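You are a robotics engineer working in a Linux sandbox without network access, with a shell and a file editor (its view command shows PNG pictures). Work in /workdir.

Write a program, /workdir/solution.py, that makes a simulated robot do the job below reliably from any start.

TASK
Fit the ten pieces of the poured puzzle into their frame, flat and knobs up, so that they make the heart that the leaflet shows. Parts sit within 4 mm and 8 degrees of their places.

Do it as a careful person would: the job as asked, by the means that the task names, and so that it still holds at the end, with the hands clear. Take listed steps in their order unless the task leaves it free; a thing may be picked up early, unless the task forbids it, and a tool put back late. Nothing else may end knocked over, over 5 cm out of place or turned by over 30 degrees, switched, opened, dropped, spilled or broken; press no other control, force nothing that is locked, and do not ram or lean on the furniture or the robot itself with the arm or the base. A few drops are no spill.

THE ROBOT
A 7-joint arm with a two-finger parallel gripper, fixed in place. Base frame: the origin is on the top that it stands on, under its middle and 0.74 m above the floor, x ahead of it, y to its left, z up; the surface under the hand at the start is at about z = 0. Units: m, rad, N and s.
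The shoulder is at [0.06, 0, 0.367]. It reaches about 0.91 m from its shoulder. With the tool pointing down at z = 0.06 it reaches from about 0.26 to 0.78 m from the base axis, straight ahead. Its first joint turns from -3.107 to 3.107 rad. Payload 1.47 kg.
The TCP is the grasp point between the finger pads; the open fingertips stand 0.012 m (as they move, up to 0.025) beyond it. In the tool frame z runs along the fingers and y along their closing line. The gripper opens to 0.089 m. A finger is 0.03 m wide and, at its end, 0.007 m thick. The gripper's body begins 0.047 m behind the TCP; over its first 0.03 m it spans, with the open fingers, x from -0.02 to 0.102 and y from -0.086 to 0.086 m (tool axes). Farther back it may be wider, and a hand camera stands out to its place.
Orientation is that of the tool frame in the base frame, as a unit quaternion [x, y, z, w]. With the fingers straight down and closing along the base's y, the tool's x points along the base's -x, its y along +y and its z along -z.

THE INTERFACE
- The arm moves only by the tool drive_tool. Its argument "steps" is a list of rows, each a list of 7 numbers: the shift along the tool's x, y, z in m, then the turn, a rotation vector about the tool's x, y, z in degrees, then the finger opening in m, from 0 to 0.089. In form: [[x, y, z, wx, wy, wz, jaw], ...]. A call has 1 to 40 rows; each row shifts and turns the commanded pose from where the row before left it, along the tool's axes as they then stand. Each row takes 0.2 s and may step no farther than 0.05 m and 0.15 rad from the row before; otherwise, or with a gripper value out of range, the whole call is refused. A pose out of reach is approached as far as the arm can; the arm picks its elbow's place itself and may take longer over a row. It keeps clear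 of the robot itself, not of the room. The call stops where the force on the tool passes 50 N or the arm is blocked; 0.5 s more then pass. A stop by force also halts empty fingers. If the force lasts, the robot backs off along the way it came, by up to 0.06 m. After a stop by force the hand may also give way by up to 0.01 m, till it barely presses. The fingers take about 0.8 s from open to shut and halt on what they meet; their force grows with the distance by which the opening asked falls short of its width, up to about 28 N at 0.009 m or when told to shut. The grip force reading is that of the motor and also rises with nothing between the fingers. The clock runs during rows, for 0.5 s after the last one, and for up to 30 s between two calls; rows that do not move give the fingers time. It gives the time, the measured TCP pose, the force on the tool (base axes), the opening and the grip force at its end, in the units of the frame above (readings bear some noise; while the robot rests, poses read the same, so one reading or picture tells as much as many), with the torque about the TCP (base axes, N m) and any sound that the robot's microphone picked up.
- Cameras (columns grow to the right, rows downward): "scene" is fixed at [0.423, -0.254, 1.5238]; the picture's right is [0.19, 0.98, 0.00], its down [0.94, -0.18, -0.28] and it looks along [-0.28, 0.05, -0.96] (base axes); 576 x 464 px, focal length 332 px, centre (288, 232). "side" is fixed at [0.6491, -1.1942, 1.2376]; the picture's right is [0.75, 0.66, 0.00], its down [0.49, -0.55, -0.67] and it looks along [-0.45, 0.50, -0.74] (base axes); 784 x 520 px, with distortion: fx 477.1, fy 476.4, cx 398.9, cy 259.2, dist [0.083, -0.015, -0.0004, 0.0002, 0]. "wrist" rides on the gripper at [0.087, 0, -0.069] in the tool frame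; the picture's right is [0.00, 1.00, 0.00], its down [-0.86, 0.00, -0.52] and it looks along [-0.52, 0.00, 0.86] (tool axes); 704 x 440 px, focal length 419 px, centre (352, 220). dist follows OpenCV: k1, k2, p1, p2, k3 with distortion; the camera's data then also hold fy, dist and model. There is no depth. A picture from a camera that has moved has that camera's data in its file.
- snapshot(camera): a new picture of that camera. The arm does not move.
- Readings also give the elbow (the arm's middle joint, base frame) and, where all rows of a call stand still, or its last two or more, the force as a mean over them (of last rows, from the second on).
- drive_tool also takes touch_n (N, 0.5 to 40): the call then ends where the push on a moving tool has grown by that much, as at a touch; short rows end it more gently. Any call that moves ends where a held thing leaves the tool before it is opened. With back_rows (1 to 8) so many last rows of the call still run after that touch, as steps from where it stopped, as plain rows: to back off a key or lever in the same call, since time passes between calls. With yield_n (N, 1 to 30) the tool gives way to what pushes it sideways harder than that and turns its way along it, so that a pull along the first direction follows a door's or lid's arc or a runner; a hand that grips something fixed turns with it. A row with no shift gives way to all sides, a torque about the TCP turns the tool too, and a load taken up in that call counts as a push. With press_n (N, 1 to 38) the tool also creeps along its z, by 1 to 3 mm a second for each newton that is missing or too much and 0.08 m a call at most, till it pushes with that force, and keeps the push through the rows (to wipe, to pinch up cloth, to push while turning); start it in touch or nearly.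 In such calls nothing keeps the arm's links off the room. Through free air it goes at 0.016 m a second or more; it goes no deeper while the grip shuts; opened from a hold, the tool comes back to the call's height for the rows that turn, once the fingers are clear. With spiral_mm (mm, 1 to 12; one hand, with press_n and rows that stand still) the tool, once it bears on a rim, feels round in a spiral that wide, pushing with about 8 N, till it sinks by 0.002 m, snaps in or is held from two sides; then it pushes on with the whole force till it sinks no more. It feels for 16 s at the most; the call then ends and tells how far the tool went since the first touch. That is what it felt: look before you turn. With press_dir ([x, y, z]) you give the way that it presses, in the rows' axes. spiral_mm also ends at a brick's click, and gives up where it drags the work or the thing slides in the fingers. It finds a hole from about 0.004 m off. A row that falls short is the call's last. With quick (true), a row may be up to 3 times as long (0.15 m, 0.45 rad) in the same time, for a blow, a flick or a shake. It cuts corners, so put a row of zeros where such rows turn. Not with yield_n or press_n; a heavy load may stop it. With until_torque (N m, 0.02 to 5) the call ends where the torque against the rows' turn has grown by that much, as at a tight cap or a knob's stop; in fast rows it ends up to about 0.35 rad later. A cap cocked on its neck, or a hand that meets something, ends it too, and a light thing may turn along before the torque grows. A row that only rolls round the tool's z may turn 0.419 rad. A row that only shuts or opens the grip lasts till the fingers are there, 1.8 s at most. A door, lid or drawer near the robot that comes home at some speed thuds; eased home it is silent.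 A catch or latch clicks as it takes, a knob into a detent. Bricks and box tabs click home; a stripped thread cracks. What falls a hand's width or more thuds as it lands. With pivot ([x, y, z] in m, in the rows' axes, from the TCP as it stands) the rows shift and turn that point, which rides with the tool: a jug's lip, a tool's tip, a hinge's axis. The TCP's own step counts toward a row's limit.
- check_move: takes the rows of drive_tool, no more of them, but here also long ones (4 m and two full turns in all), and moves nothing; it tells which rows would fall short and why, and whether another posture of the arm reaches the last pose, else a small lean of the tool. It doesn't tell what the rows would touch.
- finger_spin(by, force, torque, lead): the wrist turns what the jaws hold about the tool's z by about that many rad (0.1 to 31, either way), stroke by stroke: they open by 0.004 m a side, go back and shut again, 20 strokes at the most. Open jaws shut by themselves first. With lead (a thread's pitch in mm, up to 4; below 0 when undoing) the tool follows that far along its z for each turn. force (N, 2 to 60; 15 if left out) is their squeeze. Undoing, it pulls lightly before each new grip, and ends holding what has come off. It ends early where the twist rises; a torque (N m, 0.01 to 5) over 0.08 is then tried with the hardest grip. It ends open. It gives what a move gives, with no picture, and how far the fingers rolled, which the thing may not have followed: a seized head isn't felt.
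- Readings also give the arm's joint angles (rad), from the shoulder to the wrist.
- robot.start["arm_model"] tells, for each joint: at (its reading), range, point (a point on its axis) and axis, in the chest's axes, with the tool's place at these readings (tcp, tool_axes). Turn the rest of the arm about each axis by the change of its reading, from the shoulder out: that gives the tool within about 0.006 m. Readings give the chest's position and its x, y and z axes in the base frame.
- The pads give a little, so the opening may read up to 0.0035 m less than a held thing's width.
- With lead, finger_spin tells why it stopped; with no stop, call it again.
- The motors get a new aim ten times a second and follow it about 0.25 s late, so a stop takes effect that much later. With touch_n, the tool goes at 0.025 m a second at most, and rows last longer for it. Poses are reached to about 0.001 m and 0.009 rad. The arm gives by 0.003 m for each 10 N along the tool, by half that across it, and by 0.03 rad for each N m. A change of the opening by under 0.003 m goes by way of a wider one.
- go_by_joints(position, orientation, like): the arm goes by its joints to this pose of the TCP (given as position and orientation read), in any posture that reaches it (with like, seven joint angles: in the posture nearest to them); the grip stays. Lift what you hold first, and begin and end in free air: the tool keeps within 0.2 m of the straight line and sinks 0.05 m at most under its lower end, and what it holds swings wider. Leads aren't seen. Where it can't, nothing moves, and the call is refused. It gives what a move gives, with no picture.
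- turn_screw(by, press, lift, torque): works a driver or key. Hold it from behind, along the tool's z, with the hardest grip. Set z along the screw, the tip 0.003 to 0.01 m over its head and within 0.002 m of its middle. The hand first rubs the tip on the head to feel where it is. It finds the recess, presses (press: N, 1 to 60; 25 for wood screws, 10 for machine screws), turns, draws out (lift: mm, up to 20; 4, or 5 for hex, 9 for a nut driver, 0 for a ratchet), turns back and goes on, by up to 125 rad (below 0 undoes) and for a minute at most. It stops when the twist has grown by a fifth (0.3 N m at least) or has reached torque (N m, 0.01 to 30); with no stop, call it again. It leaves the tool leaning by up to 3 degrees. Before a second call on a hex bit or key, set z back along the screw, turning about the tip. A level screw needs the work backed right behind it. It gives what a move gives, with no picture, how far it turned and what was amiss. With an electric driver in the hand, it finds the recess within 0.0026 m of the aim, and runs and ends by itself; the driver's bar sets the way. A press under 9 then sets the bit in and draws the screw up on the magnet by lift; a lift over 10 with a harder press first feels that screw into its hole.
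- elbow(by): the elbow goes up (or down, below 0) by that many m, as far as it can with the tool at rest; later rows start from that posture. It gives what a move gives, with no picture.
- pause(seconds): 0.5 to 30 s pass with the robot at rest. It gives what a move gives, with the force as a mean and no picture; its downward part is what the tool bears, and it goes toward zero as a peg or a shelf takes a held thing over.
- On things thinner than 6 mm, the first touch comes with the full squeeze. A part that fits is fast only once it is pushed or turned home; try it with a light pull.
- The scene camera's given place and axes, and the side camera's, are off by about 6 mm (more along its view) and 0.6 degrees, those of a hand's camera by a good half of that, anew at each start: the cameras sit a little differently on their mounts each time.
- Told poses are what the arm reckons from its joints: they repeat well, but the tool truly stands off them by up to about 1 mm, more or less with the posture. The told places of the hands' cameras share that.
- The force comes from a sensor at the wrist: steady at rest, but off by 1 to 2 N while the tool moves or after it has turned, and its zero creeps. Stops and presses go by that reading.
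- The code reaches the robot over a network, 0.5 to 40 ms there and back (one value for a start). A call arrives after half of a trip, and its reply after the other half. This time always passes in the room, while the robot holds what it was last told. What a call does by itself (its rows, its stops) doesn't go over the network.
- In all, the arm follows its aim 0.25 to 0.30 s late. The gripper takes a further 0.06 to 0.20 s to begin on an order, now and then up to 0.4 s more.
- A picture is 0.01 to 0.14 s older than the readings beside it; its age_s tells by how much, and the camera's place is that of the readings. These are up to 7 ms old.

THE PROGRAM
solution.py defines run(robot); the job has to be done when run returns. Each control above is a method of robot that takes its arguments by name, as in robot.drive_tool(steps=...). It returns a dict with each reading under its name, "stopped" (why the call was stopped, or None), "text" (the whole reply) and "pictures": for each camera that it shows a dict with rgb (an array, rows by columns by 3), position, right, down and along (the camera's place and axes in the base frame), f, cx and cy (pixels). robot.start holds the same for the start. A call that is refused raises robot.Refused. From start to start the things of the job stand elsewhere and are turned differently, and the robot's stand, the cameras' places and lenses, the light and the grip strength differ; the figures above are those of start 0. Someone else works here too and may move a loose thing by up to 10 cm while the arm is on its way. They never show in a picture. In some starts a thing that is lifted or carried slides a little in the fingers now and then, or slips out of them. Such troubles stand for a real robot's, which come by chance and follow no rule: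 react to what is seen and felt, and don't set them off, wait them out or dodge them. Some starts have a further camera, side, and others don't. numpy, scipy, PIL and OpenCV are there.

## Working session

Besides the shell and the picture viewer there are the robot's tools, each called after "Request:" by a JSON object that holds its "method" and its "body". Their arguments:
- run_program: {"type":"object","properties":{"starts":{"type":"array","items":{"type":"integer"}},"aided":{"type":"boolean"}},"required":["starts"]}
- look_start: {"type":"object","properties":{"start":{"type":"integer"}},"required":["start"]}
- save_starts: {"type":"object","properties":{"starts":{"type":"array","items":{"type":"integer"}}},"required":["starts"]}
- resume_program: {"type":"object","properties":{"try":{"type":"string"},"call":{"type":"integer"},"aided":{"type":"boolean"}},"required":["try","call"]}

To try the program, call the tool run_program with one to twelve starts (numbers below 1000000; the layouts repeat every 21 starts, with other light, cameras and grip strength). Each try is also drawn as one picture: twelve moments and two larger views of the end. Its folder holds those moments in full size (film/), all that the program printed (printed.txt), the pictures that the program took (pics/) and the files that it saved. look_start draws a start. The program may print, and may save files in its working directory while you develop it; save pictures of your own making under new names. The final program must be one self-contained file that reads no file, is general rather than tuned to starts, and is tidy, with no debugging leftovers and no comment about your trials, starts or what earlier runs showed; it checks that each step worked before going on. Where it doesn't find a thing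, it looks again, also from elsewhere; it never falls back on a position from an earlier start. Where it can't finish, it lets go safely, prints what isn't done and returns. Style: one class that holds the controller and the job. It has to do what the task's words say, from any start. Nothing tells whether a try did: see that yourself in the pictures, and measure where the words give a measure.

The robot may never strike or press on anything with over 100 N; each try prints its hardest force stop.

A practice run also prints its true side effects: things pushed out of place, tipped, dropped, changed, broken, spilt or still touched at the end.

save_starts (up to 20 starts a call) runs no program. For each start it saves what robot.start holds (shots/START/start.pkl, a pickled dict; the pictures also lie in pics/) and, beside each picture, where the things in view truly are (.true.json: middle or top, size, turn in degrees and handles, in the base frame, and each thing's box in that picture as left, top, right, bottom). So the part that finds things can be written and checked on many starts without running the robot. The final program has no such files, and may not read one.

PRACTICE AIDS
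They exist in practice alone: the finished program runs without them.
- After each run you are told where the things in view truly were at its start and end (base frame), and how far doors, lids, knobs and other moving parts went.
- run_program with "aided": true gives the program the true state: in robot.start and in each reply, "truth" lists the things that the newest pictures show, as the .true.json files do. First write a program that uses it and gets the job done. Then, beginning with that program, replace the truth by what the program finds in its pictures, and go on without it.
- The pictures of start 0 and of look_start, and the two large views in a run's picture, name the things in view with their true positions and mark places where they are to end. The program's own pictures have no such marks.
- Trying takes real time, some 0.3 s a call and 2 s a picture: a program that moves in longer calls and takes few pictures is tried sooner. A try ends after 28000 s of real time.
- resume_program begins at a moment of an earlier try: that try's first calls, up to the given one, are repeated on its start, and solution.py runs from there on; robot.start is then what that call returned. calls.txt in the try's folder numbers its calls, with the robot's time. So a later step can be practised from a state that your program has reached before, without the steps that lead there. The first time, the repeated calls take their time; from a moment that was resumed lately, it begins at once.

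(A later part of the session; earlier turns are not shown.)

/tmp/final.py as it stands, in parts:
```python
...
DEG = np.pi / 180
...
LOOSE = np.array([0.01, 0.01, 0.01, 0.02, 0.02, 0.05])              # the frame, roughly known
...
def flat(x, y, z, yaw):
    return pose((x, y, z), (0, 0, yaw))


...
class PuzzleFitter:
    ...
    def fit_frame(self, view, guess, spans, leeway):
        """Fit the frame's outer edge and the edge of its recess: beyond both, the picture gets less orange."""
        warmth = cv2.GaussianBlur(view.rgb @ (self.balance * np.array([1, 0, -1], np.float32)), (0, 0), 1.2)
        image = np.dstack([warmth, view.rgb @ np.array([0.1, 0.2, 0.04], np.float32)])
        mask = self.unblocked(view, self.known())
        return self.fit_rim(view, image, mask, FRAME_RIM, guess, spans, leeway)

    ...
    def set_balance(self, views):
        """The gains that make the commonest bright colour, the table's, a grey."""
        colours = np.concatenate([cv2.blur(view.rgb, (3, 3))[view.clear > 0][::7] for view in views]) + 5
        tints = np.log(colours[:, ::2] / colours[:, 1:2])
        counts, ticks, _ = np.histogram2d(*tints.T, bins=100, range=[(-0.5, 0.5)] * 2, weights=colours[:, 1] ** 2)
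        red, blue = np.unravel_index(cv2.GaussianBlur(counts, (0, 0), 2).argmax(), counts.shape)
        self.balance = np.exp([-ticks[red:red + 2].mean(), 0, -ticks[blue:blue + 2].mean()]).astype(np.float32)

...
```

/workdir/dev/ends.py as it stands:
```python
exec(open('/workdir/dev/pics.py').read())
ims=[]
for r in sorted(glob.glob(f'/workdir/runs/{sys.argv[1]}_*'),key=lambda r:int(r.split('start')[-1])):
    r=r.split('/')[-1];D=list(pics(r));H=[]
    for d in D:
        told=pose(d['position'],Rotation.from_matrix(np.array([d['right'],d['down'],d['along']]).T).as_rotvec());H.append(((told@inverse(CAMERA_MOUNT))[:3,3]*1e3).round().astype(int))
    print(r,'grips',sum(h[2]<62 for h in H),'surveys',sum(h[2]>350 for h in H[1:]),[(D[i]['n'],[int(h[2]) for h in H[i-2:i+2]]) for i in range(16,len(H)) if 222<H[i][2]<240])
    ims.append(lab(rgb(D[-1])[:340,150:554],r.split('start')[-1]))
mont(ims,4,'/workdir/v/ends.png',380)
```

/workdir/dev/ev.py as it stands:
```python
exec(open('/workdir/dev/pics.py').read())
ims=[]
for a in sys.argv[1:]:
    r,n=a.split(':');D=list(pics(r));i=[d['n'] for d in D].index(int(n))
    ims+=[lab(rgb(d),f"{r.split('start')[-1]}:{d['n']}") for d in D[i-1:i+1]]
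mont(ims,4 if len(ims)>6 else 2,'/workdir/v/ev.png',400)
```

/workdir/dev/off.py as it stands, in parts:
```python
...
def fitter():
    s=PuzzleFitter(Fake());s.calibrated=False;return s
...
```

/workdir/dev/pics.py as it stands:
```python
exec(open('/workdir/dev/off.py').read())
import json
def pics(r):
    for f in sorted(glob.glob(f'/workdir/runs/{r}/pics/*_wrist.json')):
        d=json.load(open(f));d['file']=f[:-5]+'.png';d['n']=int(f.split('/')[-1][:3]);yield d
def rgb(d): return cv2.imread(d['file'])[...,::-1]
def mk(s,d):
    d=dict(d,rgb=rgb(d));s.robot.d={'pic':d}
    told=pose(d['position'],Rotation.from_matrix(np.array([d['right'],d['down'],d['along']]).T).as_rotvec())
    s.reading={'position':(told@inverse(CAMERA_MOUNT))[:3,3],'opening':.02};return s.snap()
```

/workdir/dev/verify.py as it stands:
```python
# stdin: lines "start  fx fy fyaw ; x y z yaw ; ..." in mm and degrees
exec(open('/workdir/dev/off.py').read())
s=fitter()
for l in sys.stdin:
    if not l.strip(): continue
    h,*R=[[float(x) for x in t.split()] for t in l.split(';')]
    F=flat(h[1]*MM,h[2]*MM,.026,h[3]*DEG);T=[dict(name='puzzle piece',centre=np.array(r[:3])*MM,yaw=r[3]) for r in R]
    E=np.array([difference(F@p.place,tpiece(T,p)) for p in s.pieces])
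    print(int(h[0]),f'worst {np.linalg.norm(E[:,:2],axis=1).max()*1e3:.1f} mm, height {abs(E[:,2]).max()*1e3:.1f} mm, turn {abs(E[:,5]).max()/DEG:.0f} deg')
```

```bash
cd /workdir && python3 dev/verify.py <<'EOF'
1001 444 -37 -47;424 33 32 -47;461 23 32 -47;441 -11 32 -46;390 -57 32 -47;403 -8 32 -47;463 -50 32 -47;422 -93 32 -47;498 -21 32 -47;483 -86 32 -47;523 -54 32 -47
20002 413 74 -39;384 141 32 -40;422 136 32 -40;404 98 32 -39;360 46 32 -39;367 96 32 -39;431 64 32 -39;397 15 32 -40;463 97 32 -39;456 29 32 -39;493 69 32 -40
31337 394 343 3;329 371 32 3;359 394 32 3;372 356 32 5;374 287 32 3;346 328 32 3;415 349 32 4;423 289 32 4;416 395 32 3;457 341 32 3;457 394 32 3
42424 300 325 0;235 358 32 0;267 378 32 0;278 339 32 1;277 271 32 0;250 313 32 0;322 330 32 1;326 271 32 0;323 376 32 0;363 319 32 0;367 371 32 0
77777 444 -37 -47;425 34 32 -46;461 23 32 -47;440 -12 32 -46;390 -57 32 -47;403 -8 32 -47;462 -49 32 -46;422 -93 32 -47;497 -19 32 -46;483 -87 32 -47;523 -55 32 -47
123456 549 -181 -56;540 -108 32 -57;575 -124 32 -55;549 -154 32 -55;492 -192 32 -56;512 -146 32 -56;565 -196 32 -56;518 -232 32 -56;603 -173 32 -56;578 -236 32 -56;623 -211 32 -57
271828 300 325 0;235 358 32 0;267 378 32 0;278 339 32 1;278 270 32 1;251 313 32 0;321 329 32 1;326 270 32 0;324 375 32 0;363 319 32 0;366 370 32 0
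314159 336 318 -3;273 355 32 -4;306 372 32 -4;315 334 32 -2;311 264 32 -3;286 309 32 -3;358 322 32 -2;359 262 32 -2;362 368 32 -3;398 309 32 -2;404 362 32 -2
654321 393 -53 -48;374 18 32 -47;410 7 32 -48;389 -27 32 -48;338 -72 32 -48;351 -24 32 -48;411 -66 32 -48;370 -109 32 -48;447 -38 32 -48;430 -104 32 -48;471 -73 32 -48
700001 424 2 -40;395 69 32 -39;433 63 32 -39;417 27 32 -39;372 -25 32 -40;380 24 32 -39;444 -8 32 -40;409 -57 32 -40;475 25 32 -39;468 -43 32 -39;505 -6 32 -40
888888 473 8 -38;442 74 32 -37;480 69 32 -37;464 32 32 -37;422 -21 32 -37;427 29 32 -38;492 -2 32 -38;459 -52 32 -38;523 34 32 -37;518 -35 32 -38;553 5 32 -37
999983 394 343 3;328 371 32 3;358 393 32 3;371 355 32 3;374 287 32 3;345 328 32 3;414 349 32 4;422 290 32 3;414 395 32 3;457 340 32 3;456 394 32 4
EOF
python3 dev/ends.py 029
cat > /tmp/a.py <<'EOF'
exec(open('/workdir/dev/pics.py').read())
s=fitter();D=list(pics('029_start123456'));s.set_balance([mk(s,d) for d in D[1:10]]);n=0
for d in D[14:]:
    v=mk(s,d);a,b=[s.fit_frame(v,flat(*p,.026,-55.5*DEG),(10,6,3,2),LOOSE/2) for p in((.59,-.136),(.549,-.181))]
    f=max(a,b,key=lambda f:f.score);print(d['n'],('old' if f is a else 'NEW') if f.score>.6 else '-',(v.hand[:3,3]*1e3).round().astype(int),end='; ')
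    n+=f is b and f.score>.6
    if n>1: break
EOF
python3 /tmp/a.py
```

```text
1001 worst 1.8 mm, height 0.0 mm, turn 1 deg
20002 worst 2.4 mm, height 0.0 mm, turn 1 deg
31337 worst 2.5 mm, height 0.0 mm, turn 2 deg
42424 worst 1.5 mm, height 0.0 mm, turn 1 deg
77777 worst 1.6 mm, height 0.0 mm, turn 1 deg
123456 worst 1.6 mm, height 0.0 mm, turn 1 deg
271828 worst 1.9 mm, height 0.0 mm, turn 1 deg
314159 worst 2.3 mm, height 0.0 mm, turn 1 deg
654321 worst 2.1 mm, height 0.0 mm, turn 1 deg
700001 worst 1.7 mm, height 0.0 mm, turn 1 deg
888888 worst 2.1 mm, height 0.0 mm, turn 1 deg
999983 worst 2.3 mm, height 0.0 mm, turn 1 deg
029_start1001 grips 12 surveys 11 []
029_start20002 grips 12 surveys 11 []
029_start31337 grips 12 surveys 11 []
029_start42424 grips 12 surveys 11 [(112, [213, 75, 231, 124]), (264, [78, 38, 231, 125])]
029_start77777 grips 12 surveys 11 []
029_start123456 grips 13 surveys 11 [(274, [40, 97, 231, 125])]
029_start271828 grips 13 surveys 11 [(200, [75, 34, 231, 125])]
029_start314159 grips 11 surveys 11 [(301, [212, 75, 232, 125])]
029_start654321 grips 12 surveys 11 []
029_start700001 grips 11 surveys 11 [(282, [213, 76, 230, 124])]
029_start888888 grips 10 surveys 11 []
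029_start999983 grips 12 surveys 11 []
51 old [ 581 -164  213]; 55 old [ 568 -118  212]; 58 old [404 -12 112]; 60 old [496  60 112]; 63 - [267  80 112]; 65 - [366 115 112]; 68 - [ 750 -198   99]; 71 old [ 580 -350  113]; 74 old [ 445 -354  113]; 76 - [290 -72 113]; 79 old [ 522 -450  112]; 81 old [ 700 -321   99]; 84 NEW [536  65  75]; 88 - [536  65  35]; 92 NEW [ 541 -150   92]; 
```

```bash
cd /workdir && python3 dev/ev.py 029_start42424:264 029_start123456:274 029_start271828:200 029_start42424:112 029_start314159:301 029_start700001:282; cmp solution.py runs/029_start1001/solution.py && echo same; grep -n "^import\|^from\|^class\|open(\|truth" solution.py
```

```text
same
10:from itertools import chain, product
11:from types import SimpleNamespace
13:import cv2
14:import numpy as np
15:from scipy.ndimage import gaussian_filter1d
16:from scipy.optimize import least_squares, minimize
17:from scipy.spatial.transform import Rotation
365:class PuzzleFitter:
```

View /workdir/v/ev.png

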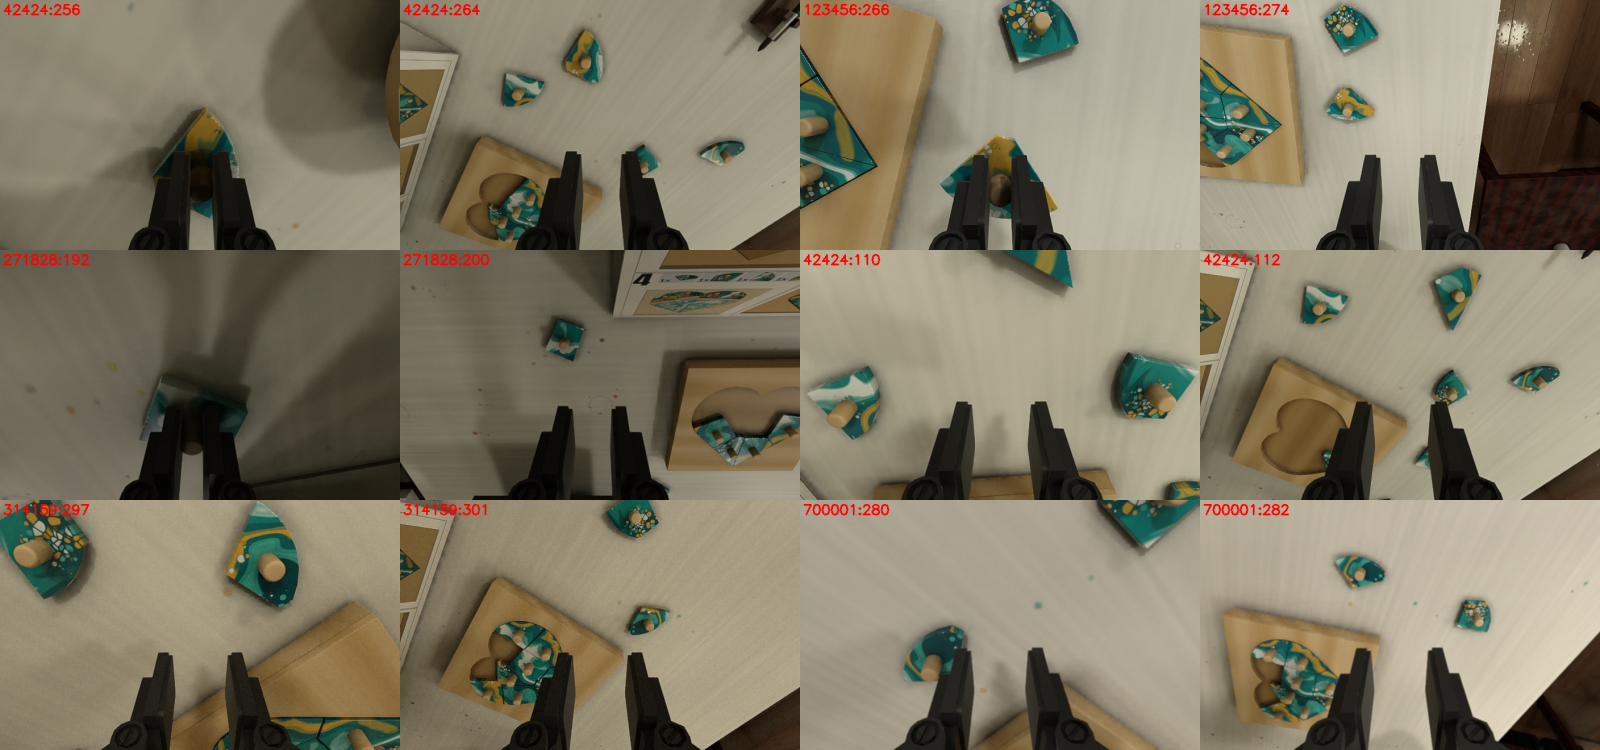

